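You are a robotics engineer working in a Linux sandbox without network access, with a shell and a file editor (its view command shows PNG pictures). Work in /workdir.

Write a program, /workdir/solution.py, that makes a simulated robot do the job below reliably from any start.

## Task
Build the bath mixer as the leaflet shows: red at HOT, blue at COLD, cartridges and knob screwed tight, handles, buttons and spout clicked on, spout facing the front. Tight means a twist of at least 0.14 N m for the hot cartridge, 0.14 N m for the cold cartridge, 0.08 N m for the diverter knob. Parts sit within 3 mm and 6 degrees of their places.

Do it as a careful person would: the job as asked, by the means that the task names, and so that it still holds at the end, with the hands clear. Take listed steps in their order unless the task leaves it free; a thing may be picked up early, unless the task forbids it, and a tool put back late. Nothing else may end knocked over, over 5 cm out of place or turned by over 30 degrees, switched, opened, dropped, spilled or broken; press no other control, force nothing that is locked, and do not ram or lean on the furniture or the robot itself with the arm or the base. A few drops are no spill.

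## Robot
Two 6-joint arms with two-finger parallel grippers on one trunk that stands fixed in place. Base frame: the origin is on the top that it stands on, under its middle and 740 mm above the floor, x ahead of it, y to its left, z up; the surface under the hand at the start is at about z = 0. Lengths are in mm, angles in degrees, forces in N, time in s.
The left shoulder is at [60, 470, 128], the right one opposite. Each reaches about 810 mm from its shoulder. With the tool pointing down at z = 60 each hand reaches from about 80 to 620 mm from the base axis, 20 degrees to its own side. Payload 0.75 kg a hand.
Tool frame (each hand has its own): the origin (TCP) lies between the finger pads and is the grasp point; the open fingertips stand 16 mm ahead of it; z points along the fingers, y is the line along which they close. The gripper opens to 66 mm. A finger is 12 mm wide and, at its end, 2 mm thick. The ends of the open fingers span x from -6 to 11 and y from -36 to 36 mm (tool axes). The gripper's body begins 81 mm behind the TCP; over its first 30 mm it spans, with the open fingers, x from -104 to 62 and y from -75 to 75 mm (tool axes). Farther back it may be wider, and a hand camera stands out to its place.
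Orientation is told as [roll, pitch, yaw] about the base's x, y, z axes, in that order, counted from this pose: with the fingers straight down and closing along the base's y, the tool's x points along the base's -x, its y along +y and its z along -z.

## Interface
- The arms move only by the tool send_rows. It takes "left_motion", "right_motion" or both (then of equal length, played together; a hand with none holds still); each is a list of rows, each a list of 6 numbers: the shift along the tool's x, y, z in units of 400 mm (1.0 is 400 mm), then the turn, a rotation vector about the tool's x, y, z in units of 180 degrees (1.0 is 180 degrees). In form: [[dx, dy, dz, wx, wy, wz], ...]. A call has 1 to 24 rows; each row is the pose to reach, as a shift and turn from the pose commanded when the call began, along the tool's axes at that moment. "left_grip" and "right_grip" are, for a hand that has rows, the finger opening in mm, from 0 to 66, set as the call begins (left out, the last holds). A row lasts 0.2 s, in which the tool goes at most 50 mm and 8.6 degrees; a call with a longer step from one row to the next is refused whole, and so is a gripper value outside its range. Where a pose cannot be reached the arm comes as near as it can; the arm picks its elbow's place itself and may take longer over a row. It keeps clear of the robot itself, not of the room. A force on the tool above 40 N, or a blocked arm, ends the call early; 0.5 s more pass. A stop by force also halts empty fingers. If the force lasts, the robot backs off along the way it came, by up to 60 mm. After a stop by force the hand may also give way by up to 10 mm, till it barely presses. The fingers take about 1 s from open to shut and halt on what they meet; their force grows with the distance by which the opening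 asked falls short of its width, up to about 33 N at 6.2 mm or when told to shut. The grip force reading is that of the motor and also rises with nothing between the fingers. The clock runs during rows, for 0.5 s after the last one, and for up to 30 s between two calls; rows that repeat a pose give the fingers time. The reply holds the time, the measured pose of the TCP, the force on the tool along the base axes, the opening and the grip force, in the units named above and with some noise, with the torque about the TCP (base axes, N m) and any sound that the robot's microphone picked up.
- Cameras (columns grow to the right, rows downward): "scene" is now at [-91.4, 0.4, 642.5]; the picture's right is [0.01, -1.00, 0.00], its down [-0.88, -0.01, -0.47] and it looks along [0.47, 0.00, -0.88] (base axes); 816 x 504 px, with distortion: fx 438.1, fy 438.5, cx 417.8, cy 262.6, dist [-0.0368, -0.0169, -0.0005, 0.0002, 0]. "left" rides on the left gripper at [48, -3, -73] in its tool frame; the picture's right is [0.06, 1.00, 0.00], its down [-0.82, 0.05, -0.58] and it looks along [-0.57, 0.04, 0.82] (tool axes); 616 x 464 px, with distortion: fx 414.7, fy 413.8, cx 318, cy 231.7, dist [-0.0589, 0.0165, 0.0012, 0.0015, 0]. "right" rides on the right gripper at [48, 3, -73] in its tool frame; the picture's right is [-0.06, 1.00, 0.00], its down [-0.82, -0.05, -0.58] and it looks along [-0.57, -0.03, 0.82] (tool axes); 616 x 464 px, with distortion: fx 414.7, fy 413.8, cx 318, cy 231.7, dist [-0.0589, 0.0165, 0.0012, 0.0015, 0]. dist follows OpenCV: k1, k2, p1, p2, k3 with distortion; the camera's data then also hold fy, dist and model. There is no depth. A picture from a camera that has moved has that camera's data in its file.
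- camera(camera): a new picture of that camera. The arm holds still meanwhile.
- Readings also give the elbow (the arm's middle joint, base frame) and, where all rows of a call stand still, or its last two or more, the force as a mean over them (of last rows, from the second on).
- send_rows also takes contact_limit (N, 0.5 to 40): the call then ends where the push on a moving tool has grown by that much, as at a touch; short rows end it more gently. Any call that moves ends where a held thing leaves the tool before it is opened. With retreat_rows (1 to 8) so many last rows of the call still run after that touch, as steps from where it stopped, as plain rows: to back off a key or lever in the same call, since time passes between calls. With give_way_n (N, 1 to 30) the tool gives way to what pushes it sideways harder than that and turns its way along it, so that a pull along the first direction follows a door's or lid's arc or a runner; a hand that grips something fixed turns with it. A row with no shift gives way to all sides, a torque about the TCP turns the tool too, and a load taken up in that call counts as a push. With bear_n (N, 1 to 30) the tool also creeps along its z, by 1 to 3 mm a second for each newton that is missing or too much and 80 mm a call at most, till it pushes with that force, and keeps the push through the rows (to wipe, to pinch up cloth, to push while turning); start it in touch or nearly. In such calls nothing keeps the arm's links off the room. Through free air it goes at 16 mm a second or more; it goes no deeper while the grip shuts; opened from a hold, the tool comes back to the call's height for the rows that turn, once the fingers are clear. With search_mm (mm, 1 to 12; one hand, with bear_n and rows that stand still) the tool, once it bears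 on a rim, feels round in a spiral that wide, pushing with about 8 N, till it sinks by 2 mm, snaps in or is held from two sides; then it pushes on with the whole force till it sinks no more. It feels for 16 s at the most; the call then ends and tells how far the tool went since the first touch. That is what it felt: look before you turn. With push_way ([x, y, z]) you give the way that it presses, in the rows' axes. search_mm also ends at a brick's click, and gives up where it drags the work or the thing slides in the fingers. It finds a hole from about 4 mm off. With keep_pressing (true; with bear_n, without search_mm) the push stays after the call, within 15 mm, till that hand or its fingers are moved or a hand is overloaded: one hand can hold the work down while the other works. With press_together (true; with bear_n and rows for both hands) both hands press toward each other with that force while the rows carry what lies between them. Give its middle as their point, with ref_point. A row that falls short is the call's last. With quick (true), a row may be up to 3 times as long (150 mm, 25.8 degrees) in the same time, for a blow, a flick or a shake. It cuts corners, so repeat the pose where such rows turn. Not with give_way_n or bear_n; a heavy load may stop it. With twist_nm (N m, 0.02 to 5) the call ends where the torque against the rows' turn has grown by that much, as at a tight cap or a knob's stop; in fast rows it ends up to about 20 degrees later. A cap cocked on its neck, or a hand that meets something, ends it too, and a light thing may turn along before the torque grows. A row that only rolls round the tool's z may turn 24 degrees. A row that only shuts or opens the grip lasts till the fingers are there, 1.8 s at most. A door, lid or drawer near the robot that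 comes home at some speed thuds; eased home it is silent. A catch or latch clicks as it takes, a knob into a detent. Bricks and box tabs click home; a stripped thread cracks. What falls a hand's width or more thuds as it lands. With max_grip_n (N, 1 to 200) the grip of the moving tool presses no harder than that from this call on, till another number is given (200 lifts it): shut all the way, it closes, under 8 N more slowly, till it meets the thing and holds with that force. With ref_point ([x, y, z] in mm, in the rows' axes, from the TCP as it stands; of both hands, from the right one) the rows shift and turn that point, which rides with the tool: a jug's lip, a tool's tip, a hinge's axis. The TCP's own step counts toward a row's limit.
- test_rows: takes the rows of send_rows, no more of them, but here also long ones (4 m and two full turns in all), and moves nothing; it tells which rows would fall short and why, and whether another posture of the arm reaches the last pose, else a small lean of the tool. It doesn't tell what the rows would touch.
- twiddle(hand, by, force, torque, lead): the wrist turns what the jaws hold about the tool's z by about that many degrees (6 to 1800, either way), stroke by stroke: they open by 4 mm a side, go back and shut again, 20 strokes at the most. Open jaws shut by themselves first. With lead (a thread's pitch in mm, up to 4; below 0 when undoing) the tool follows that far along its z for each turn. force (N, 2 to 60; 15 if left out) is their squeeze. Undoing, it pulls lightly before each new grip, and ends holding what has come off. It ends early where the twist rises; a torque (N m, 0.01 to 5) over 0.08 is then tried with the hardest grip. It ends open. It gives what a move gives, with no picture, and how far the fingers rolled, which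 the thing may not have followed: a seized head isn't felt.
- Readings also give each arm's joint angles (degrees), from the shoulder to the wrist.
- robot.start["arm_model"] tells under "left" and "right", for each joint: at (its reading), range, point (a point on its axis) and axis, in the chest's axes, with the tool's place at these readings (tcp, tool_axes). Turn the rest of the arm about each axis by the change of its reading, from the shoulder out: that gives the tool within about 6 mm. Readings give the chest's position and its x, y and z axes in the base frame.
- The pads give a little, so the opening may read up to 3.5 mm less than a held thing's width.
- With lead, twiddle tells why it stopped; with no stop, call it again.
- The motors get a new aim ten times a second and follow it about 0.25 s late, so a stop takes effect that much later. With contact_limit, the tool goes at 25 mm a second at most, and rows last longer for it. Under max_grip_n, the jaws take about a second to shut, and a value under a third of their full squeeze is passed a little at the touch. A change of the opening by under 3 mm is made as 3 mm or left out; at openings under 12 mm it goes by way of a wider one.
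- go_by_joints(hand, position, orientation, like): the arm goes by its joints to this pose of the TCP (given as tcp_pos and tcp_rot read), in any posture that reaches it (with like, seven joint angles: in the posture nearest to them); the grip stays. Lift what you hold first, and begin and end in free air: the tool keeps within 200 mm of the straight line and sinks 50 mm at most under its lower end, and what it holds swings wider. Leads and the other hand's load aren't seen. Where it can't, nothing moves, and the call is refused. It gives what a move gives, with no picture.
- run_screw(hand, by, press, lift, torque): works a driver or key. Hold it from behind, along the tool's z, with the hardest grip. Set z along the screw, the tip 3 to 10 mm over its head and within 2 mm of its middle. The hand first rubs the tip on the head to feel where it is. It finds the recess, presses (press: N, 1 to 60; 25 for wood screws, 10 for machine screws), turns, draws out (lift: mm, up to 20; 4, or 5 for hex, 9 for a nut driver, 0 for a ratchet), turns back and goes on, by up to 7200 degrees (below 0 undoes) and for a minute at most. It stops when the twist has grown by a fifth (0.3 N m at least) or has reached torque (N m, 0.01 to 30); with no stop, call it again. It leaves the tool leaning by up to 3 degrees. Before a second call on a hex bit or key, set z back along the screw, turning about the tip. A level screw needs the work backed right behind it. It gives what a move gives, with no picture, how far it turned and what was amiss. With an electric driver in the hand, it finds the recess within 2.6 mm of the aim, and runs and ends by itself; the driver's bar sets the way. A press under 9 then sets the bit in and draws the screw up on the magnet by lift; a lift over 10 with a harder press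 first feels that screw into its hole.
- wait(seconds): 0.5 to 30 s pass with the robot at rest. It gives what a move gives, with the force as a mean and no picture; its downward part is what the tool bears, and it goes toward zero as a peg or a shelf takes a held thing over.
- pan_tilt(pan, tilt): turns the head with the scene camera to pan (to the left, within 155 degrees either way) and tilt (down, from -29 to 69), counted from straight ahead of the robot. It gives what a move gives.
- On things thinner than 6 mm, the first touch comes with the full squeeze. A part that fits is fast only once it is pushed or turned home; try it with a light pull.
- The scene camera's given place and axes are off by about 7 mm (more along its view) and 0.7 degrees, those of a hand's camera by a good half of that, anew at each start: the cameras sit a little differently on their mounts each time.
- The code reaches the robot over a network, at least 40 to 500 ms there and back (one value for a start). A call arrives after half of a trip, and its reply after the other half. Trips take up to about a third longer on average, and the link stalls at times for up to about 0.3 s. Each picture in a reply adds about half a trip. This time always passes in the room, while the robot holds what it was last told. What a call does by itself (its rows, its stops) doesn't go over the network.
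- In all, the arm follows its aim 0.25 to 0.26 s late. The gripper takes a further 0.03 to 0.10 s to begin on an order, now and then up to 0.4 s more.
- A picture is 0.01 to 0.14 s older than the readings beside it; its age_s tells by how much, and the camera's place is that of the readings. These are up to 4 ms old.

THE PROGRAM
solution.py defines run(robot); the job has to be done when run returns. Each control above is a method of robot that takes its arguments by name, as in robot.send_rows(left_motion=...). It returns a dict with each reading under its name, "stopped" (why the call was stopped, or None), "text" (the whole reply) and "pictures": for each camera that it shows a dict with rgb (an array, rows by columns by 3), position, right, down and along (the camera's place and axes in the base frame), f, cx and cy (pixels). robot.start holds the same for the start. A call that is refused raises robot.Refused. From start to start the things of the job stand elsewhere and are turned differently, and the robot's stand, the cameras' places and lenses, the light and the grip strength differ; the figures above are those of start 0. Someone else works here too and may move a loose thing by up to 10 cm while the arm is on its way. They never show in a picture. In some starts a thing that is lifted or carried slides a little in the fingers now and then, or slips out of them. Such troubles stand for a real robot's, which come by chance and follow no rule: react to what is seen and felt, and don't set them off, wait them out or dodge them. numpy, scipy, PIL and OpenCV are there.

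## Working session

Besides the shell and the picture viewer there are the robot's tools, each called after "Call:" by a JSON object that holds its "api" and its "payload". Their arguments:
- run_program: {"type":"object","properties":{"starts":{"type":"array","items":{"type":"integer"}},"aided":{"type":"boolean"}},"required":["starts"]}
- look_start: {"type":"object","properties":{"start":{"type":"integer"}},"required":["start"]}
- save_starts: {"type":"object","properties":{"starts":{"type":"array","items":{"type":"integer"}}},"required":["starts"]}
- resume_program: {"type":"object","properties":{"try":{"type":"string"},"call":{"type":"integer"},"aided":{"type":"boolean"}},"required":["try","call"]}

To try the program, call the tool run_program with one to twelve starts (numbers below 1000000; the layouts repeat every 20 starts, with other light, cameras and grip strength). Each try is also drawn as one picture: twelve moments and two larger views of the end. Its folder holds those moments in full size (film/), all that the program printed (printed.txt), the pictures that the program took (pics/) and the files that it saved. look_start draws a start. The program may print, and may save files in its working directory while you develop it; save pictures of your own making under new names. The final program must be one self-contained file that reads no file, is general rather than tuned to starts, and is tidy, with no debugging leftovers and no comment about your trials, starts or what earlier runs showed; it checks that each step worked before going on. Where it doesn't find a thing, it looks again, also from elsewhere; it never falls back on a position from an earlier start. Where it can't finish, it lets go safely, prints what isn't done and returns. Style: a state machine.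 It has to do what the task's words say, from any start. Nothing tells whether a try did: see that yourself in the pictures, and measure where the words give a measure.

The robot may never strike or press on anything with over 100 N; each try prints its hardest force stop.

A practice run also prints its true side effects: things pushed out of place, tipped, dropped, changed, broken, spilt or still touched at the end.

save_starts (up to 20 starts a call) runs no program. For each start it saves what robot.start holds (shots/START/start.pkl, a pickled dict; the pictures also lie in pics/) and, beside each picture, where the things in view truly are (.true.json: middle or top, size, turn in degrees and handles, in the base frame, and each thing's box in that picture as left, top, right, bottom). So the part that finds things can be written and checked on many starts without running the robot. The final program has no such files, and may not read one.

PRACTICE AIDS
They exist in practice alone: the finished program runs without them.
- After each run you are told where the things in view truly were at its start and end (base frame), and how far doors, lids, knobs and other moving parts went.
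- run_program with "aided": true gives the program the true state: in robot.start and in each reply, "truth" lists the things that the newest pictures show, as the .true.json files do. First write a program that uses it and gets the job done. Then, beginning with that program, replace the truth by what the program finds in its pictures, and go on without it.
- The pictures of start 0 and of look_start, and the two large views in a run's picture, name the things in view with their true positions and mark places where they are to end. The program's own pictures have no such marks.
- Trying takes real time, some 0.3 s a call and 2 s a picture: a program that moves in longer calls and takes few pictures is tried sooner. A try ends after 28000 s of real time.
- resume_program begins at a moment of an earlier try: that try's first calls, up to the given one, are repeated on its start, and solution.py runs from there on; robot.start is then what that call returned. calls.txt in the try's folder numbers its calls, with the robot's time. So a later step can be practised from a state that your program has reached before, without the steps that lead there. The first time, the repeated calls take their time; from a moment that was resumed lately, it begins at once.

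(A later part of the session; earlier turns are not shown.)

```bash
cd /workdir/runs; for s in 1025 1021; do sed -n '/CHOOSE spout/,$p' 055_start$s/dev.txt | grep -v " head " | cut -c1-215 | head -84; echo; done
```

```text
715 -- CHOOSE spout t 1142.7
715 plan right spout into its block 9.4 [478.4 -171.7 15.2] [433.8 -165.2 5.4] [12.0 35.0 95.0 64.0 62.0 -118.0] [52.0 49.0 54.0 -34.0 101.0 -55.0] lean 40.0 tilt 92.4 0.24
715 -- APPROACH spout t 1142.7
720 seen [-1.2 1.9 -1.0] 0.81 0.83 0.57 0.00
720 lies 92.5 1.40 2:0.25 92:1.38 92:0.43
720 seen [-2.7 0.1 0.4] 0.41 0.76 0.76 0.00
720 lies 0.62 1.52
720 plan right spout into its block 9.7 [477.2 -169.8 14.2] [431.0 -164.9 5.8] [12.0 36.0 94.0 64.0 62.0 -119.0] [53.0 49.0 55.0 -34.0 101.0 -55.0] lean 40.0 tilt 92.5 0.00
720 -- GRASP spout t 1150.9
722 seen [-1.3 0.4 0.4] -0.03 0.70 0.35 0.00
722 seen [-0.6 -2.7 0.4] -1.13 0.56 0.23 0.00
725 at grasp [0.4 -0.6 0.6]
727 grip 21.2 30.0
729 held [0.6 -0.1 0.2] [-0.0 -0.0 -0.1] 0.45 0.20 0.13 0.00 21.2
729 -- CARRY spout t 1165.8
730 reply t 1168.4 [-2.5 0.1 -0.5] 0.00 stopped in row 4 (right hand): the held thing left the tool; the commanded pose is now the measured one
731 PRINT spout: the part slipped out of the hand
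731 -- SEARCH spout t 1169.7
735 table [310.3 44.5 0.0] blo85(391,-182) blo66(362,405) spo54(483,-166,T92) MISSING
735 -- CHOOSE spout t 1177.8
735 plan right spout into its block 7.8 [483.1 -166.0 15.0] [430.7 -168.4 6.3] [13.0 35.0 95.0 65.0 60.0 -117.0] [52.0 48.0 56.0 -34.0 101.0 -54.0] lean 40.0 tilt 92.3 0.00
735 -- APPROACH spout t 1177.8
739 seen [-1.0 1.4 -1.1] 0.69 0.84 0.56 0.00
739 lies 92.4 1.39 1:0.21 92:1.38 93:0.73
739 seen [0.2 6.9 -4.1] 1.54 0.73 0.73 0.00
739 lies 0.73 1.46
739 plan right spout into its block 10.5 [482.0 -164.6 13.9] [430.5 -160.4 2.1] [16.0 32.0 92.0 45.0 57.0 -101.0] [20.0 43.0 73.0 52.0 89.0 61.0] lean 55.0 tilt 92.4 0.00
739 -- GRASP spout t 1217.8
741 seen [-1.8 0.1 -0.1] 0.10 0.64 0.32 0.00
741 seen [6.5 -2.8 3.6] -0.15 0.21 0.16 0.00
745 at grasp [0.5 -0.5 0.9]
747 grip 21.2 29.6
749 held [-0.6 -0.3 0.2] [-0.4 -0.1 -0.1] 0.44 0.25 0.17 0.00 21.2
749 -- CARRY spout t 1236.7
753 -- NEST spout t 1247.1
755 held [-0.4 0.2 0.2] [0.0 -0.3 -0.2] 0.51 0.51 0.11 0.00 21.2
755 seen [-0.6 -5.8 4.9] 4.8 0.54 0.54 0.00
755 lies 0.08 1.09
759 lined up [-0.2 -0.4 6.0]
760 lowered [0.4 -0.3 22.8] 0.00 0.90
761 lowered [2.6 0.5 20.2] 0.00 2.00
762 lowered [2.6 0.5 19.8] 0.00 4.4
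763 lowered [2.6 0.2 19.7] 4.5 8.2
764 lowered [2.8 0.0 19.6] 9.0 12.1
766 reply t 1278.2 [-12.9 -5.2 -1.6] 21.2 stopped in row 2 (right hand): the force on the tool changed by as much as was asked; the commanded pose now l
767 lowered [-0.4 0.5 16.7] 0.00 1.50
768 lowered [-0.5 0.5 16.7] 4.5 4.3
769 lowered [-0.6 0.6 16.5] 9.0 9.0
771 PRINT spout: the spout does not go into its block
771 -- NEST spout t 1284.3
773 held [-1.4 -0.1 -1.2] [0.0 -0.4 0.1] 0.36 0.14 0.05 0.00 21.2
773 seen [0.3 -0.5 0.2] 0.33 0.54 0.54 0.00
773 lies 0.02 1.09
777 lined up [-0.3 -0.4 5.6]
778 lowered [-0.4 -0.1 21.0] 0.00 1.90
779 lowered [-0.8 -0.5 17.2] 0.00 1.40
780 lowered [-0.4 -0.3 17.1] 0.00 7.9
781 lowered [-0.3 -0.3 17.0] 4.5 9.1
782 lowered [-0.4 -0.1 16.9] 9.0 12.2
784 reply t 1316.0 [-3.2 -0.9 0.9] 21.2 stopped in row 2 (right hand): the force on the tool changed by as much as was asked; the commanded pose now l
785 lowered [-1.3 3.8 10.1] 0.00 2.20
786 lowered [-1.9 5.2 9.2] 4.5 6.0
787 lowered [-3.2 6.5 8.3] 9.0 6.8
789 PRINT spout: the spout does not go into its block
789 -- NEST spout t 1322.4
791 held [1.5 1.5 1.8] [0.0 -0.1 0.0] 0.16 0.15 0.02 0.00 21.2
791 seen [2.2 -3.2 -2.6] 5.2 0.36 0.27 0.00
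791 lies 0.03 0.63
795 lined up [0.2 -0.4 4.7]
796 lowered [0.5 0.1 20.4] 0.00 0.90
797 lowered [0.2 0.6 17.0] 0.00 2.10
798 lowered [0.7 0.7 16.0] 0.00 5.4
799 lowered [-2.7 4.6 13.9] 4.5 8.5
800 lowered [-5.8 8.1 11.4] 9.0 11.5
801 lowered [-8.8 11.4 8.2] 9.0 11.3
802 lowered [-11.0 13.8 5.4] 9.0 11.3
803 lowered [-7.9 10.8 -0.7] 9.0 6.6
806 -- CHOOSE spout t 1344.0
806 plan right spout 24.9 [429.1 -163.1 3.6] [297.8 44.6 68.5] [40.0 45.0 54.0 -1.0 97.0 -1.0] [69.0 47.0 38.0 -14.0 92.0 -110.0] lean 14.0 tilt 0.00 0.00
806 -- APPROACH spout t 1344.0
810 seen [-0.2 6.5 1.0] -10.2 0.35 0.28 0.00
810 lies 0.09 0.63
810 seen [3.3 2.4 1.0] -1.53 0.25 0.08 0.00
810 table [310.3 44.5 0.0] blo85(393,-179) blo66(362,405) spo30(443,-174,T92) MISSING

802 -- CHOOSE spout t 1319.7
804 plan right spout into its block 3.2 [473.7 -445.0 15.2] [475.0 -325.5 4.4] [-19.0 9.0 138.0 86.0 38.0 -131.0] [37.0 40.0 74.0 -37.0 96.0 -45.0] lean 45.0 tilt 92.1 0.75
804 -- APPROACH spout t 1319.7
809 seen [1.1 -2.3 0.7] -0.09 0.77 0.63 0.00
809 lies 92.8 1.41 1:0.19 93:0.94 92:0.34
811 plan right spout into its block 3.2 [474.8 -447.4 15.9] [475.0 -325.5 4.4] [-19.0 10.0 138.0 86.0 39.0 -132.0] [37.0 41.0 73.0 -37.0 97.0 -45.0] lean 45.0 tilt 92.8 0.75
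811 -- GRASP spout t 1328.7
813 seen [-1.0 -0.3 0.1] -0.38 0.65 0.33 0.00
816 at grasp [-0.3 0.6 -0.1]
818 grip 21.1 33.0
820 held [-0.1 0.4 -0.4] [-0.2 0.3 0.2] 0.36 0.34 0.11 0.00 21.1
820 -- CARRY spout t 1345.3
823 -- NEST spout t 1355.0
825 held [-1.1 0.5 -0.8] [0.0 0.1 0.2] 0.31 0.16 0.03 0.00 21.1
825 seen [-2.5 6.1 5.2] -6.3 0.55 0.47 0.00
825 lies 0.62 1.01
828 lined up [-0.3 0.4 8.0]
829 lowered [-2.2 0.5 22.7] 0.00 2.40
830 lowered [-1.7 0.8 19.5] 0.00 5.0
831 lowered [-1.8 1.2 19.4] 0.00 9.7
832 lowered [-1.8 1.2 19.4] 4.5 11.3
833 lowered [-1.7 1.2 19.4] 9.0 14.1
835 reply t 1377.5 [2.4 1.5 2.0] 21.1 stopped in row 3 (right hand): the force on the tool changed by as much as was asked; the commanded pose now l
836 lowered [0.0 -0.3 19.3] 0.00 7.5
837 lowered [0.0 -0.3 19.3] 4.5 11.1
838 lowered [0.0 -0.6 19.1] 9.0 12.5
840 PRINT spout: the spout does not go into its block
840 -- NEST spout t 1383.3
842 held [2.7 -0.2 1.5] [0.0 0.8 -0.5] 0.22 0.06 0.06 0.00 21.1
842 seen [-0.2 -4.9 -1.3] 6.4 0.54 0.54 0.00
842 lies 0.09 1.09
850 lined up [0.0 0.2 4.6]
851 lowered [-0.3 0.9 21.1] 0.00 1.30
852 lowered [0.3 1.0 19.2] 0.00 4.4
853 lowered [0.2 1.2 19.1] 0.00 8.6
854 lowered [0.2 1.3 19.0] 4.5 10.8
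855 lowered [-0.1 2.7 18.5] 9.0 15.1
857 reply t 1414.8 [-2.8 -2.5 1.0] 21.1 stopped in row 2 (right hand): the force on the tool changed by as much as was asked; the commanded pose now l
858 lowered [0.4 0.4 18.8] 0.00 3.2
859 lowered [0.4 0.4 18.8] 4.5 4.9
860 lowered [0.4 0.4 18.8] 9.0 9.0
862 PRINT spout: the spout does not go into its block
862 -- NEST spout t 1420.6
864 held [0.2 -2.3 0.6] [0.1 0.5 -0.7] 0.24 0.21 0.04 0.00 21.1
864 seen [0.5 1.9 -0.7] -3.0 0.56 0.56 0.00
864 lies 0.15 1.13
872 lined up [-0.9 0.1 3.2]
873 lowered [0.3 -1.9 21.0] 0.00 0.80
874 lowered [0.6 -1.7 18.9] 0.00 2.10
875 lowered [0.1 -2.0 16.8] 0.00 2.90
876 lowered [0.8 -1.3 11.5] 0.00 1.80
877 lowered [1.0 -1.1 6.5] 0.00 2.90
878 lowered [0.4 -1.5 0.4] 0.00 1.30
881 -- CHOOSE spout t 1444.4
881 plan right spout 6.1 [472.8 -324.6 7.2] [360.2 -55.4 68.5] [21.0 20.0 94.0 -2.0 65.0 -153.0] [56.0 33.0 61.0 -2.0 86.0 -123.0] lean 0.00 tilt 0.00 0.00
881 -- APPROACH spout t 1444.4
885 seen [1.3 -3.2 -2.9] 2.93 0.56 0.46 0.00
885 lies 0.67 1.02
885 seen [0.6 -1.4 -2.9] -4.9 0.79 0.68 0.00
885 plan right spout 6.0 [473.4 -326.0 4.2] [360.2 -55.4 68.5] [22.0 20.0 96.0 -3.0 63.0 -148.0] [56.0 33.0 61.0 -2.0 86.0 -123.0] lean 0.00 tilt 1.23 0.00
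885 -- GRASP spout t 1452.4
887 seen [0.6 0.2 0.7] 0.27 0.56 0.42 0.00
887 lies 0.53 0.98
887 seen [0.6 0.1 0.7] -0.15 0.78 0.60 0.00
889 at grasp [-0.2 0.6 -0.4]
891 grip 21.1 32.6
893 held [-0.9 -0.1 -1.6] [0.2 0.5 0.3] 0.35 0.34 0.08 0.00 21.1
893 -- CARRY spout t 1463.0
896 -- INSERT spout t 1470.0
897 held [-0.4 0.1 -0.1] [0.0 -0.7 0.2] 0.41 0.32 0.16 0.00 21.1
897 body [-0.1 0.5 0.1] -0.00 0.70 464
899 held [-0.4 -0.0 -0.0] [0.1 -0.8 0.2] 0.43 0.34 0.17 0.00 21.1
899 body [-0.1 0.3 0.1] -0.03 0.68 490
902 lined up [0.1 -0.4 4.6]
903 lowered [-1.4 1.5 23.9] 0.00 -0.20
904 lowered [-2.0 1.6 20.5] 4.5 5.5
905 lowered [-2.1 1.5 20.5] 4.5 1.20
906 held [-0.5 -0.0 0.0] [0.1 -0.8 0.2] 0.38 0.37 0.16 0.00 21.1
906 body [-0.1 -0.4 0.2] 0.03 0.74 427
906 inserted [-2.0 1.9 20.3] 20.3 
908 PRINT spout: the part stopped 20 mm short
908 -- INSERT spout t 1483.8
909 held [-0.5 0.1 0.1] [0.0 -0.9 0.2] 0.40 0.32 0.16 0.00 21.1
909 body [0.5 0.3 -0.2] 0.01 0.68 486
```

```bash
cd /workdir/dev; ls; wc -l src/*; ls /workdir/runs | tail -30
```

```text
__pycache__
a1.py
a2.py
base.py
body.py
body2.py
body3.py
bodyfit.py
build.py
cal.pkl
cl.sh
cp.py
devhooks.py
drops45.pkl
dv.py
e1.py
e10.py
e11.py
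e12.py
e2.py
e22.py
e3.py
e30.py
e31.py
e36.py
e4.py
e48.py
e5.py
e6.py
e60.py
e7.py
e8.py
e9.py
ed.py
fing.py
fing2.py
first.pkl
fr.pkl
fr.py
fr2.py
fr3.py
fr4.py
fr5.py
frb.py
gm.pkl
gm.py
gm2.py
gm3.pkl
gm3.py
gm4.py
gm5.py
gm6.py
harness.py
harness2.py
hv.py
lay.py
lg.sh
lib.py
lies.pkl
mont.py
multi.py
p1.py
p2.py
p3.py
p4.py
p5.py
p6.py
p70.py
p71.py
plan.txt
reg.pkl
rows.pkl
rw.py
rw2.py
sel.py
shapes0.py
sp1.py
sp2.py
sp3.py
sp4.py
src
src_028
src_032
src_035
src_037
src_042
src_044
src_045
src_049
src_050
src_old1
src_old2
t1.py
t10.py
t11.py
t12.py
t13.py
t14.py
t15.py
t16.py
t17.py
t18.py
t19.py
t2.py
t20.py
t21.py
t21b.py
t22.py
t23.py
t24.py
t25.py
t26.py
t27.py
t28.py
t29.py
t3.py
t30.py
t31.py
t32.py
t33.py
t34.py
t35.py
t36.py
t37.py
t38.py
t39.py
t4.py
t40.py
t41.py
t42.py
t43.py
t44.py
t45.py
t46.py
t47.py
t48.py
t49.py
t5.py
t50.py
t51.py
t52.py
t53.py
t54.py
t55.py
t56.py
t57.py
t58.py
t59.py
t6.py
t60.py
t61.py
t62.py
t63.py
t64.py
t65.py
t66.py
t67.py
t68.pkl
t68.py
t69.py
t7.py
t70.py
t8.py
t9.py
tw.py
v016.pkl
vis0.py
    14 src/00_head.py
   215 src/10_geometry.py
   284 src/20_vision.py
    67 src/30_body.py
   166 src/35_parts.py
    78 src/36_finding.py
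   334 src/40_arm.py
   187 src/50_table.py
    37 src/55_steps.py
   281 src/60_planning.py
   680 src/70_job.py
  2343 total
045_start14
045_start3
045_start6
045_start8
046_start3
046_start8
047_start3
048_start3
049_start111
049_start114
049_start131
049_start86
049_start88
049_start89
049_start90
049_start91
049_start92
049_start93
049_start94
049_start96
055_start1004
055_start1020
055_start1021
055_start1025
055_start1036
055_start1041
055_start1047
055_start1060
055_start1087
055_start114
```

```bash
cd /workdir/dev; cat src/70_job*
```

```text
# ---------------------------------------------------------------- the job

class State(Enum):
    SURVEY = auto()         # find the body and the leaflet with the head camera
    CALIBRATE = auto()      # learn each arm's errors from pictures of the body
    SEARCH = auto()         # find the loose things with the head camera
    SCOUT = auto()          # look for a missing part with the hand cameras
    CHOOSE = auto()         # take the next step of the leaflet, a part and a plan for it
    APPROACH = auto()       # go over the part and find it with the hand camera
    DRAG = auto()           # draw it away from what leaves the fingers no room
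    GRASP = auto()
    CARRY = auto()
    SET_DOWN = auto()       # stand it on the table for the other arm or another grip
    NEST = auto()           # stand the spout in its block
    INSERT = auto()
    SCREW = auto()
    TIGHTEN = auto()
    PRESS = auto()          # press it home in the grip
    PUSH = auto()           # press it home with the fingertips
    RELEASE = auto()
    CHECK = auto()          # see that the part is home
    FINISH = auto()
    END = auto()


class Trouble(Exception):
    """Something did not work; the state tells where to go on."""

    def __init__(self, what, state):
        super().__init__(what)
        self.state = state


HEAD_VIEWS = ((0, 58), (25, 55), (-25, 55), (0, 45), (55, 62), (-55, 62), (0, 69))
MOST_TROUBLES = 40          # in one step
DRAG_GRIP = 10              # N
RUN_GRIP = 15               # N; in a quick stroke the jaws slip on a part before its thread can come to harm
TIGHT_GRIP = 24             # N
MOST_PUSH = 32              # N
PROBES = np.array([[0, 0, 0], [2.5, 0, 0], [-2.5, 0, 0], [0, 2.2, 0], [0, -2.2, 0], [4.5, 0, 0], [-4.5, 0, 0]])


class Job:
    def __init__(self, robot):
        self.robot = robot
        self.arms = [Arm(robot, "left"), Arm(robot, "right")]
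        self.table = Table(self.arms)
        self.planner = Planner(self.table, self.arms)
        self.steps = LEAFLET
        self.plan = None
        self.held = None            # the pose of the thing in the hand, in the tool's frame
        self.fast = False           # this step's part is screwed tight or has clicked
        self.placed = False         # it has been let go on the body and is not checked yet
        self.seat = 0.0             # the height at which the part that is being screwed in should get tight
        self.frictions = []         # the twists of its free strokes
        self.parked = set()
        self.onlookers = set()      # the arms that have had a look at the chosen part
        self.troubles = 0
        self.misses = 0             # how often this step's part has not gone in

    def run(self, state=State.SURVEY):
        while state is not State.END:
            #D state = dev_state(self, state)
            try:
                state = getattr(self, state.name.lower())()
            except (Trouble, self.robot.Refused) as trouble:
                print(f"{self.step.name if self.step else 'end'}: {trouble}")
                self.troubles += 1
                state = getattr(trouble, "state", State.SEARCH)
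                if self.troubles > MOST_TROUBLES:
                    state = State.FINISH if self.troubles < MOST_TROUBLES + 8 else State.END
        undone = [step.name for step in self.steps if step not in self.table.mounted]
        print("Not done: " + ", ".join(undone) if undone else "The mixer is built.")

    @property
    def step(self):
        return next((step for step in self.steps if step not in self.table.mounted), None)

    @property
    def arm(self):
        return self.plan.arm

    @property
    def thing(self):
        return self.plan.thing

    def candidates(self):
        """The loose parts that may do for this step, the likeliest first."""
        step = self.step
        side = self.table.body.R[:, 1] * np.sign(step.at[1])
        return sorted(filter(step.takes, self.table.loose), key=lambda thing: (
            -abs(thing.colour), -thing.moves, -thing.redness * step.colour, -thing.pose.p @ side))

    # ---- getting about

    def travel(self, arm, goal):
        """Takes an arm to a pose, after the other one has made way."""
        for other in self.arms:
            if other is not arm:
                self.park(other)
        self.parked.discard(arm)
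        self.go(arm, goal)

    def go(self, arm, goal):
        carrying = self.held is not None and arm is self.arm
        load = self.held(self.thing.shape.hull) if carrying else None
        solids = self.table.solids() + [solid for other in self.arms if other is not arm for solid in other.solids()]
        legs = route(arm, goal, solids, load)
        if legs is None:
            arm.move(aloft(arm, arm.tool, min(arm.tool.p[2] + 40, 260)))
            raise Trouble("no free way for the arm", State.SEARCH)
        for leg in legs:
            if not arm.follow(leg, 32 if carrying else 44):
                stop = arm.reply["stopped"]
                #D dev_reply(arm)
                self.feel_held()
                raise Trouble(f"the arm was {stop}", State.SEARCH)

    def park(self, arm):
        if arm not in self.parked:
            side = np.sign(arm.chain.shoulder[1])
            self.go(arm, Pose(arm.chain.shoulder + [110, 190 * side, 110], rotation(60 * side * Z) @ DOWN))
            self.parked.add(arm)

    # ---- looking

    def head_views(self):
        """Pictures of the head camera from one direction after another, set right by the body in them."""
        for arm in self.arms:
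            self.park(arm)
        for pan, tilt in np.roll(HEAD_VIEWS, -(self.troubles // 6 % 4), axis=0).tolist():
            self.robot.pan_tilt(pan=pan, tilt=tilt)
            view = View(self.robot.camera(camera="scene")["pictures"]["scene"])
            view.screens = [solid for arm in self.arms for solid in arm.solids()]
            fit = find_body(view, self.table.assembly_outline)
            #D dev('head', fit.pose.p, fit.pose.yaw, fit.support, fit.count)
            if fit.support > 0.4:
                moved = norm((fit.pose.p - self.table.body.p)[:2]) > 14 + 0.4 * abs(pan)
                if moved or abs(wrap(fit.pose.yaw - self.table.body.yaw)) > 3:
                    self.table.body = Pose.upright(fit.pose.p * [1, 1, 0], fit.pose.yaw)
                view.pose = view.pose.shifted(self.table.body.p - fit.pose.p)
                yield view

    def sight_body(self, view):
        """The body as a hand's picture shows it, level, and true at the place of this step."""
        body, outline = self.table.body, self.table.assembly_outline
        at = np.array([*self.step.at, self.step.entry])
        for doubt in (1, 3):
            fit = fit_body(view, outline, body, doubt, view.screens)
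            fit = refine(view, outline, fit.pose, 3 * doubt, 0.3 * doubt, view.screens, (2,), body)
            #D dev('body', fit.pose(at) - body(at), wrap(fit.pose.yaw - body.yaw), fit.support, fit.count)
            if fit.support > 0.38 and fit.count > 40:
                seen = Pose.upright(fit.pose(at), fit.pose.yaw) @ Pose(-at)
                self.table.body = Pose(seen.p * [1, 1, 0], seen.R)
                return seen
        self.arm.move(self.arm.tool.shifted(self.clearance() * Z), 10)
        raise Trouble("the body is not where it was", State.SEARCH)

    def clearance(self):
        """How far the hand has to go up for its part to be clear of the place of this step."""
        return 0 if self.held is None else max(self.plan.step.over + HOVER - (self.arm.tool @ self.held).p[2], 0)

    def sight_held(self, margin=0.1):
        """Measures how the thing lies in the hand; a new pose has to fit better by that margin. Gives the picture."""
        arm, shape = self.arm, self.thing.shape
        self.feel_held()
        view = arm.look()
        pose, view.pose = view.pose, arm.camera(arm.errors)
        screens = [solid.at(arm.tool.inv()) for solid in self.table.assembly()[1:] + [
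            block.solids[0] for block in self.table.all_of(*NESTS)] if solid.distance(view.eye[None])[0] > 0]
        kept = judged(view, shape, refine(view, shape.outline, self.held, 0.3, 0.3, screens, (2,)))
        searches = (((-3, 0, 3), (-5, 0, 5), 6), ((-8, -4, 0, 4, 8), range(-24, 25, 8), 10))
        slack = (3, 1, 4), (1, 3, 3)
        if shape is SPOUT and self.held.R[:, 2] @ view.pose.R[:, 2] < -0.55:
            searches, slack = (((0,), (0,), 4),), ((2, 1, 2), (0.5, 1, 1))      # seen end on, it tells little
        for slides, pitches, reach in searches:
            guesses = [self.held.turned(rotation(pitch * Y), PAD_MIDDLE * Z).shifted(slide * Z)
                       for slide in slides for pitch in pitches]
            seen = fit_thing(view, shape, guesses, reach, screens, *slack, level=False, keep=6)
            #D dev('held', seen.pose.p - self.held.p, rotation_vector(seen.pose.R @ self.held.R.T), seen.support, kept.support, seen.score, seen.redness, arm.gap)
            if seen.evidence > max(0.4, kept.evidence + margin):
                self.held, kept = seen.pose, seen
            if kept.support > 0.55:
                break
            margin = max(margin, 0.15)
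        self.thing.note_colour(kept.redness)
        view.pose, view.screens = pose, shape.at(arm.tool @ self.held)
        return view

    def sight_target(self, margin=0.1):
        """Looks at the held part and at its place. Gives the tool's pose that sets it there."""
        plan = self.plan
        yaw = plan.target.yaw - self.table.body.yaw
        view = self.sight_held(margin)
        body = self.sight_body(view)
        if plan.step.shape is SPOUT and self.clearance() < 6:
            self.confirm_collar(view, body)
        plan.target = body @ Pose.upright([*plan.step.at, plan.step.rest], yaw)
        return plan.target @ self.held.inv()

    def confirm_collar(self, view, body):
        """The collar lies loose till the spout is through it. If it has been pushed aside, its step is open again."""
        step = next(step for step in self.steps if step.shape is COLLAR)
        home = body @ self.table.mounted[step].pose
        if fit_thing(view, COLLAR, [home], 6, view.screens, (4, 4, 1), keep=5).score < 0.2:
            del self.table.mounted[step]
            self.table.loose.append(Thing(COLLAR, home))
            self.table.note_spill()
            raise Trouble("it has left its place", State.CHOOSE)

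    def inspect(self):
        """Looks at the part on the body, if need be from three sides. Gives the body, the part's home and the part."""
        arm, step, thing = self.arm, self.step, self.thing
        for turn in (0, 65, -65):
            over = backed_off(arm, thing, (thing.pose @ self.plan.grip).turned(rotation(turn * Z), thing.pose.p))
            if norm(over.p - arm.tool.p) > 20 or norm(rotation_vector(over.R @ arm.tool.R.T)) > 15:
                if turn and not arm.reaches(over):
                    continue
                self.travel(arm, over)
            view = arm.look()
            view.screens = thing.solids
            body = self.sight_body(view)
            home = Pose.upright(body([*step.at, step.home]), thing.pose.yaw)
            seen = sight_on_body(view, step, home, self.table.assembly())
            if seen:
                break
        return body, home, seen

    # ---- handling

    def feel_held(self):
        """Raises a trouble if the thing has left the hand."""
        if self.held is None:
            return
        if self.arm.reply["stopped"]:
            self.arm.pause()
        if self.arm.gap < self.thing.shape.width - 7:
            over_place = self.plan.step is self.step and norm((self.arm.tool.p - self.plan.target.p)[:2]) < 20
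            if self.arm.gap > 2 and not over_place:
                # It has fallen only a little way, and the jaws have shut on a thinner part of it.
                self.let_go(self.arm.tool @ self.held)
                self.table.drop(self.thing)
            self.held, self.table.carried = None, []
            self.table.note_spill()
            raise Trouble("the part slipped out of the hand", State.RELEASE if over_place else State.SEARCH)

    def has_slid(self):
        slid = self.plan.grip @ self.held
        return norm(slid.p) > 3.5 or norm(rotation_vector(slid.R)) > 5

    def come_over(self):
        """Brings the hand right over its grip on the thing, and looks a last time."""
        arm, thing = self.arm, self.thing
        self.travel(arm, backed_off(arm, thing, thing.pose @ self.plan.grip))
        if not self.table.update(arm.look(), thing, 6):
            thing.doubts += 1
            if thing.doubts % 2 == 0:
                self.forget(thing)
            raise Trouble("the part is not under the hand", State.CHOOSE)

    def descend(self, thing, grip):
        """Goes down on a thing that the hand stands over. Gives by how much the hand misses the grip."""
        arm, tool = self.arm, thing.pose @ grip
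        arm.settle(backed_off(arm, thing, tool), 2, 6, 2)
        arm.move(tool @ Pose(-4 * Z), 12)
        if norm(arm.tool.p - tool.p) < 12:
            arm.settle(tool)
        #D dev('at grasp', (tool.inv() @ arm.tool).p)
        miss = norm(arm.tool.p - tool.p)
        if miss >= 5 and (thing.fallen or self.troubles > 1):
            arm.barred.append(arm.joints(tool))
        return miss

    def take(self, thing, grip):
        arm, miss = self.arm, self.descend(thing, grip)
        if miss < 5:
            arm.shut()
        #D dev('grip', arm.gap, arm.reply[arm.side + '_gripper_force'])
        if miss >= 5 or not -6 < arm.gap - thing.shape.width < 5:
            gap = arm.gap
            self.let_go(thing.pose)
            if gap < 3:
                self.forget(thing)
                self.table.note_spill()
            raise Trouble(f"no grip: the hand was {miss:.0f} mm off, the jaws {gap:.0f} mm apart", State.CHOOSE)
        self.held, self.fast, arm.sounds = arm.tool.inv() @ thing.pose, False, ""
        self.held.p[1] = grip.inv().p[1]
        self.table.drop(thing)
        self.table.carried = [thing]

    def let_go(self, pose):
        """Leaves the thing at that pose and draws the hand back."""
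        arm, thing = self.arm, self.thing
        arm.relax()
        arm.open(thing.shape.width + 14)
        thing.pose, self.held, self.table.carried = pose, None, []
        if thing not in self.table.loose:
            self.table.loose.append(thing)
        arm.move(backed_off(arm, thing, arm.tool), 12)

    def leave(self, pose):
        """Lets go of a thing on its way. From the third stop on, each counts as a trouble."""
        self.troubles += self.thing.moves > 1
        self.thing.moves += 1
        self.let_go(pose)

    def lower(self, tool, touch, most=9.0):
        """Lines the tool up over a pose and lowers it there; at the height touch the part may meet something."""
        self.arm.line_up(tool, touch)
        self.arm.lower(tool, touch, most)
        self.feel_held()
< truncated lines 312-368 >
        return State.SEARCH

    def search(self):
        if not all(arm.sightings for arm in self.arms):
            return State.SURVEY
        for count, view in enumerate(self.head_views()):
            if count == 0:
                self.table.note_leaflet(view)
            self.table.confirm(view)
            self.table.survey(view, thorough=count >= 2)
            #D dev_table(self)
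            enough = self.held is not None or self.placed or self.candidates()
            if enough and (count >= 2 or not any(self.table.missing(shape) for shape in STOCK)):
                break
        self.feel_held()
        return State.CHOOSE if self.held is not None or self.placed or self.candidates() else State.SCOUT

    def scout(self):
        for arm in self.arms:
            out = heading(self.table.body.p - arm.chain.shoulder)
            inward = -np.sign(arm.chain.shoulder[1])
            arm.open(OPEN)
            for turn, radius in ((0, 440), (22, 330), (-22, 440), (-48, 340), (0, 220)):
                bearing = rotation((out + turn * inward) * Z)
                self.travel(arm, Pose(arm.chain.shoulder * [1, 1, 0] + bearing @ [radius, 0, 210], bearing @ DOWN))
                self.table.survey(arm.look(), [self.step.shape])
                #D dev_table(self)
                if self.candidates():
                    return State.CHOOSE
        self.table.forget_all()
        self.troubles += 3
        raise Trouble("the part is not in sight", State.SEARCH)

    def choose(self):
        step = self.step
        if step is None or self.troubles > MOST_TROUBLES:
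            return State.FINISH
        if self.placed:
            return State.CHECK
        if self.held is not None:
            self.plan_for_held()
            return State.CARRY
        if not self.candidates():
            return State.SEARCH
        self.plan_for(self.candidates()[0])
        self.onlookers = set()
        return State.APPROACH

    def plan_for(self, thing):
        while plan := self.planner.mounting(self.step, thing) or self.planner.dragging(thing):
            tool = thing.pose @ plan.grip
            if plan.arm.clears_body(tool) and plan.arm.clears_body(backed_off(plan.arm, thing, tool)):
                self.plan = plan
                #D dev_plan(self)
                return
        self.forget(thing)
        raise Trouble("no hand can take the part", State.SEARCH)

    def plan_for_held(self, wanted=True):
        arm, thing, step, grip = self.arm, self.thing, self.step, self.held.inv()
        wanted = wanted and step.takes(thing) and not thing.fallen
        plan = self.planner.fitting(arm, thing, grip, step) if wanted else None
        if plan is None and not thing.fallen:
            plan = self.planner.relay(arm, thing, grip, 0, self.planner.finishes(step, thing, False))
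        for tilt in stages(thing):
            plan = plan or self.planner.relay(arm, thing, grip, tilt)
        if plan is None:
            raise Trouble("no place for the part in the hand", State.SEARCH)
        self.plan = plan
        #D dev_plan(self)

    def forget(self, thing):
        self.table.drop(thing)
        self.table.refuted.append(thing)

    def approach(self):
        arm, thing = self.arm, self.thing
        self.travel(arm, overlook(arm, thing, self.plan.grip))
        arm.open(opening(thing.shape))
        view = arm.look()
        if not self.table.update(view, thing, 22):
            self.table.drop(thing)
            self.table.survey(view, [thing.shape])
            self.table.refuted.append(thing)
            #D dev_table(self)
            raise Trouble("the part is not as it was seen",
                          State.SEARCH if self.table.missing(thing.shape) else State.CHOOSE)
        if thing not in self.candidates()[:1]:
            self.troubles += 1
            return State.CHOOSE
        self.onlookers.add(arm)
        self.plan_for(thing)
        return State.APPROACH if self.arm not in self.onlookers else State.DRAG if self.plan.gap else State.GRASP

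    def drag(self):
        arm, thing, plan = self.arm, self.thing, self.plan
        way = plan.target.p - thing.pose.p
        self.come_over()
        arm.open(plan.gap)
        if self.descend(thing, plan.grip) < 5:
            arm.shut(DRAG_GRIP)
            arm.move(arm.tool.shifted(way + 2 * Z), 6)
            arm.open(plan.gap)
            thing.pose = thing.pose.shifted(way)
        arm.move(backed_off(arm, thing, arm.tool), 12)
        raise Trouble("the part had to be drawn clear", State.CHOOSE)

    def grasp(self):
        arm, thing, grip = self.arm, self.thing, self.plan.grip
        self.come_over()
        if thing not in self.candidates():
            raise Trouble("the part has the other colour", State.CHOOSE)
        lift = self.planner.lift(thing)
        self.take(thing, grip)
        arm.move(arm.tool.shifted(lift * Z), 12)
        view = self.sight_held(-0.05)
        if thing.shape is SPOUT:
            # If it falls back, the jaws shut on its pipe again and feel nothing amiss.
            left, held = (refine(view, SPOUT.outline, pose, 1.5, 1, reaches=(4, 3, 2)).support
                          for pose in (thing.pose, arm.tool @ self.held))
            if left > max(held + 0.1, 0.3):
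                self.let_go(thing.pose)
                raise Trouble("the part did not come along", State.CHOOSE)
        return State.CARRY

    def carry(self):
        if self.has_slid() or self.plan.step is self.step and not self.step.takes(self.thing):
            self.plan_for_held(wanted=not self.step.twist)
        arm, plan = self.arm, self.plan
        step = plan.step
        height = step.over - step.rest + HOVER if step else self.planner.lift(Thing(self.thing.shape, plan.target)) + 7
        self.travel(arm, aloft(arm, plan.target.shifted(height * Z) @ self.held.inv(), 0))
        return State.NEST if step is NESTING else State.INSERT if step else State.SET_DOWN

    def set_down(self):
        target = self.plan.target
        self.sight_held()
        self.lower(target.shifted(-1.5 * Z) @ self.held.inv(), 1.5)
        foot = (self.arm.tool @ self.held).p * [1, 1, 0]
        self.leave(Pose(foot + target.p * Z, target.R) if target.tilt > 20 else Pose.upright(foot, target.yaw))
        return State.CHOOSE

    def nest(self):
        arm, block = self.arm, self.table.all_of(SPOUT_BLOCK)[0]
        depth, yaw = NESTING.entry - NESTING.rest, self.plan.target.yaw - block.pose.yaw
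        # The hand stands aside so that the camera sees the hole between the fingers.
        aside = np.interp(arm.tool.R[2, 0], (-0.6, 0, 0.6), (60, -10, 26)) * unit(arm.tool.R[:, 0] * [1, 1, 0])
        arm.move(aloft(arm, arm.tool.shifted(10 * Z + aside), 0), 12)
        if not self.table.update(self.sight_held(), block, 22, 0.3):
            self.table.drop(block)
            raise Trouble("the block is not where it was", State.SEARCH)
        target = block.pose @ Pose.upright([*NESTING.at, NESTING.rest], yaw)
        tool = target @ self.held.inv()
        above = tool.shifted((depth + HOVER) * Z)
        arm.settle(above, 1.5, 4, 2)
        self.lower(tool, depth)
        if arm.height(tool) > 8:
            arm.seek(tool)
        if arm.height(tool) > 8:
            arm.relax()
            arm.move(above, 10)
            raise Trouble("the spout does not go into its block", State.NEST)
        self.leave(target.shifted((NESTING.home - NESTING.rest) * Z))
        return State.CHOOSE

    def insert(self):
        arm, step = self.arm, self.plan.step
        depth = step.entry - step.rest
        # Feeling round would tip the long spout in the jaws, so it is set down lightly at one place after another.
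        probing = step.shape is SPOUT
        for _ in range(3):
            tool = self.sight_target()
            above = tool.shifted((step.over + HOVER - step.rest) * Z)
            if norm((above.p - arm.tool.p)[:2]) < 4 and norm(rotation_vector(above.R @ arm.tool.R.T)) < 3:
                break
            if not arm.reaches(above) or not arm.reaches(tool):
                raise Trouble("the place is out of reach in this grip", State.CHOOSE)
            arm.settle(above, 1.5, 4, 2)
        if probing:
            tool = tool.shifted(self.plan.target.R @ PROBES[self.misses % len(PROBES)])
        self.lower(tool, depth, 4.5 if probing else 9)
        for last in (probing, True):
            # A black seat cannot be measured in its dark bore, and the fingertips may meet the port before it is down.
            tool = self.sight_target(1 if step.shape is SEAT else 0.1)
            short = min(arm.height(tool), arm.tool(FINGER)[:, 2].min() - PORT_TOP)
            #D dev('inserted', arm.tool.p - tool.p, short, arm.sounds)
            if short < 2.6 or self.clicked() or last and short < depth - 8:
                break
            if last:
                self.misses += 1
                arm.relax()
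                arm.move(arm.tool.shifted(self.clearance() * Z), 10)
                if self.misses % (len(PROBES) if probing else 3):
                    raise Trouble(f"the part stopped {short:.0f} mm short", State.INSERT)
                self.plan_for_held(wanted=False)
                raise Trouble("the part does not go in, and is set down for a fresh look", State.CARRY)
            arm.seek(tool)
        self.seat = self.plan.target.p[2] - (step.rest - step.home)
        self.plan.grip = seated(step.shape, self.plan.grip.R)
        return State.SCREW if step.twist else State.PRESS if step.clicks else State.RELEASE

    def screw(self):
        """Runs the part down its thread in long strokes, to a little short of its seat."""
        arm, step = self.arm, self.step
        self.frictions = []
        if self.has_slid():
            self.regrip(RUN_GRIP)
        arm.relax(1, 2)
        arm.shut(RUN_GRIP)
        while (left := (self.plan.target.p[2] - self.seat) / step.pitch * 360 - 30) > 5:
            free = self.turn(min(left, 140 - arm.aim[5]), twist_nm=0.12)
            #D dev('stroke', left, arm.twist, arm.tool.p - (self.plan.target @ self.plan.grip).p, arm.gap, arm.reply['stopped'] and 'stopped')
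            if not free:
                break
            self.frictions.append(arm.twist)
            if arm.aim[5] > 139:
                self.regrip(RUN_GRIP)
        return State.TIGHTEN

    def tighten(self):
        """Turns on in small steps till the twist, less the wrist's own friction, has twice been what is wanted."""
        arm, step = self.arm, self.step
        wanted = step.twist + float(np.clip(np.median(self.frictions or [0.05]), 0.02, 0.08))
        self.regrip(TIGHT_GRIP)
        gap, twists = arm.gap, [0.0]
        while len(twists) < 160 and not self.fast:
            if arm.aim[5] > 160 or abs(arm.gap - gap) > 1.5:
                self.regrip(TIGHT_GRIP)
                gap = arm.gap
            self.turn(5 if twists[-1] < 0.6 * wanted else 2.5 if twists[-1] < wanted else 1)
            twists.append(arm.twist)
            #D dev('tighten', arm.q[5], arm.twist, wanted, arm.gap, arm.sounds)
            self.fast = twists[-1] > wanted and twists[-2] > wanted - 0.03
        return State.RELEASE

    def press(self):
        self.press_down()
        return State.RELEASE

    def push(self):
        arm, thing = self.arm, self.thing
        gap, height = thing.shape.crown
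        arm.open(gap)
        self.lower(thing.pose.shifted((height - thing.shape.tips) * Z) @ self.plan.grip, 0)
        self.press_down()
        return State.RELEASE

    def release(self):
        self.let_go(self.plan.target)
        self.placed = True
        return State.CHECK

    def check(self):
        arm, step, thing, shape = self.arm, self.step, self.thing, self.step.shape
        body, home, seen = self.inspect()
        self.placed = False
        if step.clicks:
            self.fast = self.fast and self.clicked()
        if seen is None and self.fast:
            seen = Thing(shape, home)
        #D dev('check', seen and seen.pose.p - home.p, seen and wrap(seen.pose.yaw - body.yaw, shape.period or 1), seen and seen.support, seen and seen.score, seen and seen.redness, self.fast)
        if seen is None:
            self.table.drop(thing)
            self.table.note_spill()
            raise Trouble("the part is not on the body", State.SEARCH)
        thing.pose = self.plan.target = seen.pose
        thing.moves += 1
        aside, high = norm((seen.pose.p - home.p)[:2]), seen.pose.p[2] - home.p[2]
        askew = abs(wrap(seen.pose.yaw - body.yaw, shape.period)) if step.clicks and shape.period else 0
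        if aside > 2.6 or askew > 5 or high > max(step.entry - step.home - 2, 3):
            raise Trouble(f"the part is {aside:.0f} mm aside, {high:.0f} mm high, {askew:.0f} degrees askew",
                          State.CHOOSE)
        if step.twist and (high > 3 or not self.fast):
            self.take(thing, self.plan.grip)
            self.seat = home.p[2] + 2
            raise Trouble("the part is not screwed home", State.SCREW)
        if not self.fast and (step.clicks or high > 2.6):
            raise Trouble("the part is not pressed home", State.PUSH if shape.crown else State.CHOOSE)
        self.table.drop(thing)
        self.table.mounted[step] = Thing(shape, Pose.upright([*step.at, step.home], seen.pose.yaw - body.yaw))
        self.troubles = self.misses = 0
        print(f"{step.name}: mounted")
        return State.CHOOSE

    def finish(self):
        if self.held is not None:
            self.arm.move(self.arm.tool.shifted(self.planner.lift(self.thing) * Z), 10)
            self.plan = Plan(self.arm, self.thing, self.held.inv(), self.thing.pose, 0)     # back where it was
            return State.CARRY
        for arm in self.arms:
            self.park(arm)
        return State.END


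def sight_on_body(view, step, home, screens):
    """The part of a step where it has been let go, at its home or above it; None if it is not there."""
    rises = np.arange(0, step.entry - step.home + 3, 3)
    if step.shape is SEAT:
        # A seat at home is too deep to be seen well, but it blackens the bore and leaves its far edge in sight.
        top = Pose.upright(home((PORT_TOP - step.home) * Z), heading(home.p - view.eye) - 72)
        if refine(view, lambda eye: circle(10.5, -1.5)[:16], top, 0.4, 0.1, reaches=(3, 2)).support > 0.6:
            return Thing(SEAT, home) if np.sum(1 - view.match("black", top(corners(12, 7, -2)))) < 1.5 else None
        rises = rises[rises > 14]
    reach, shift = (6, (4, 4, 1)) if step.shape in (COLLAR, SEAT) else (2, (0.7, 0.7, 4))
    turns = wrap(np.arange(0, step.shape.period, 10), step.shape.period) if step.twist else [0]
    guesses = [home @ Pose.upright(rise * Z, turn) for rise in rises for turn in turns]
    seen = fit_thing(view, step.shape, guesses, reach, screens, shift, keep=5)
    return seen if seen.support > 0.4 and seen.score > 0.12 else None


def run(robot):
    Job(robot).run()
```

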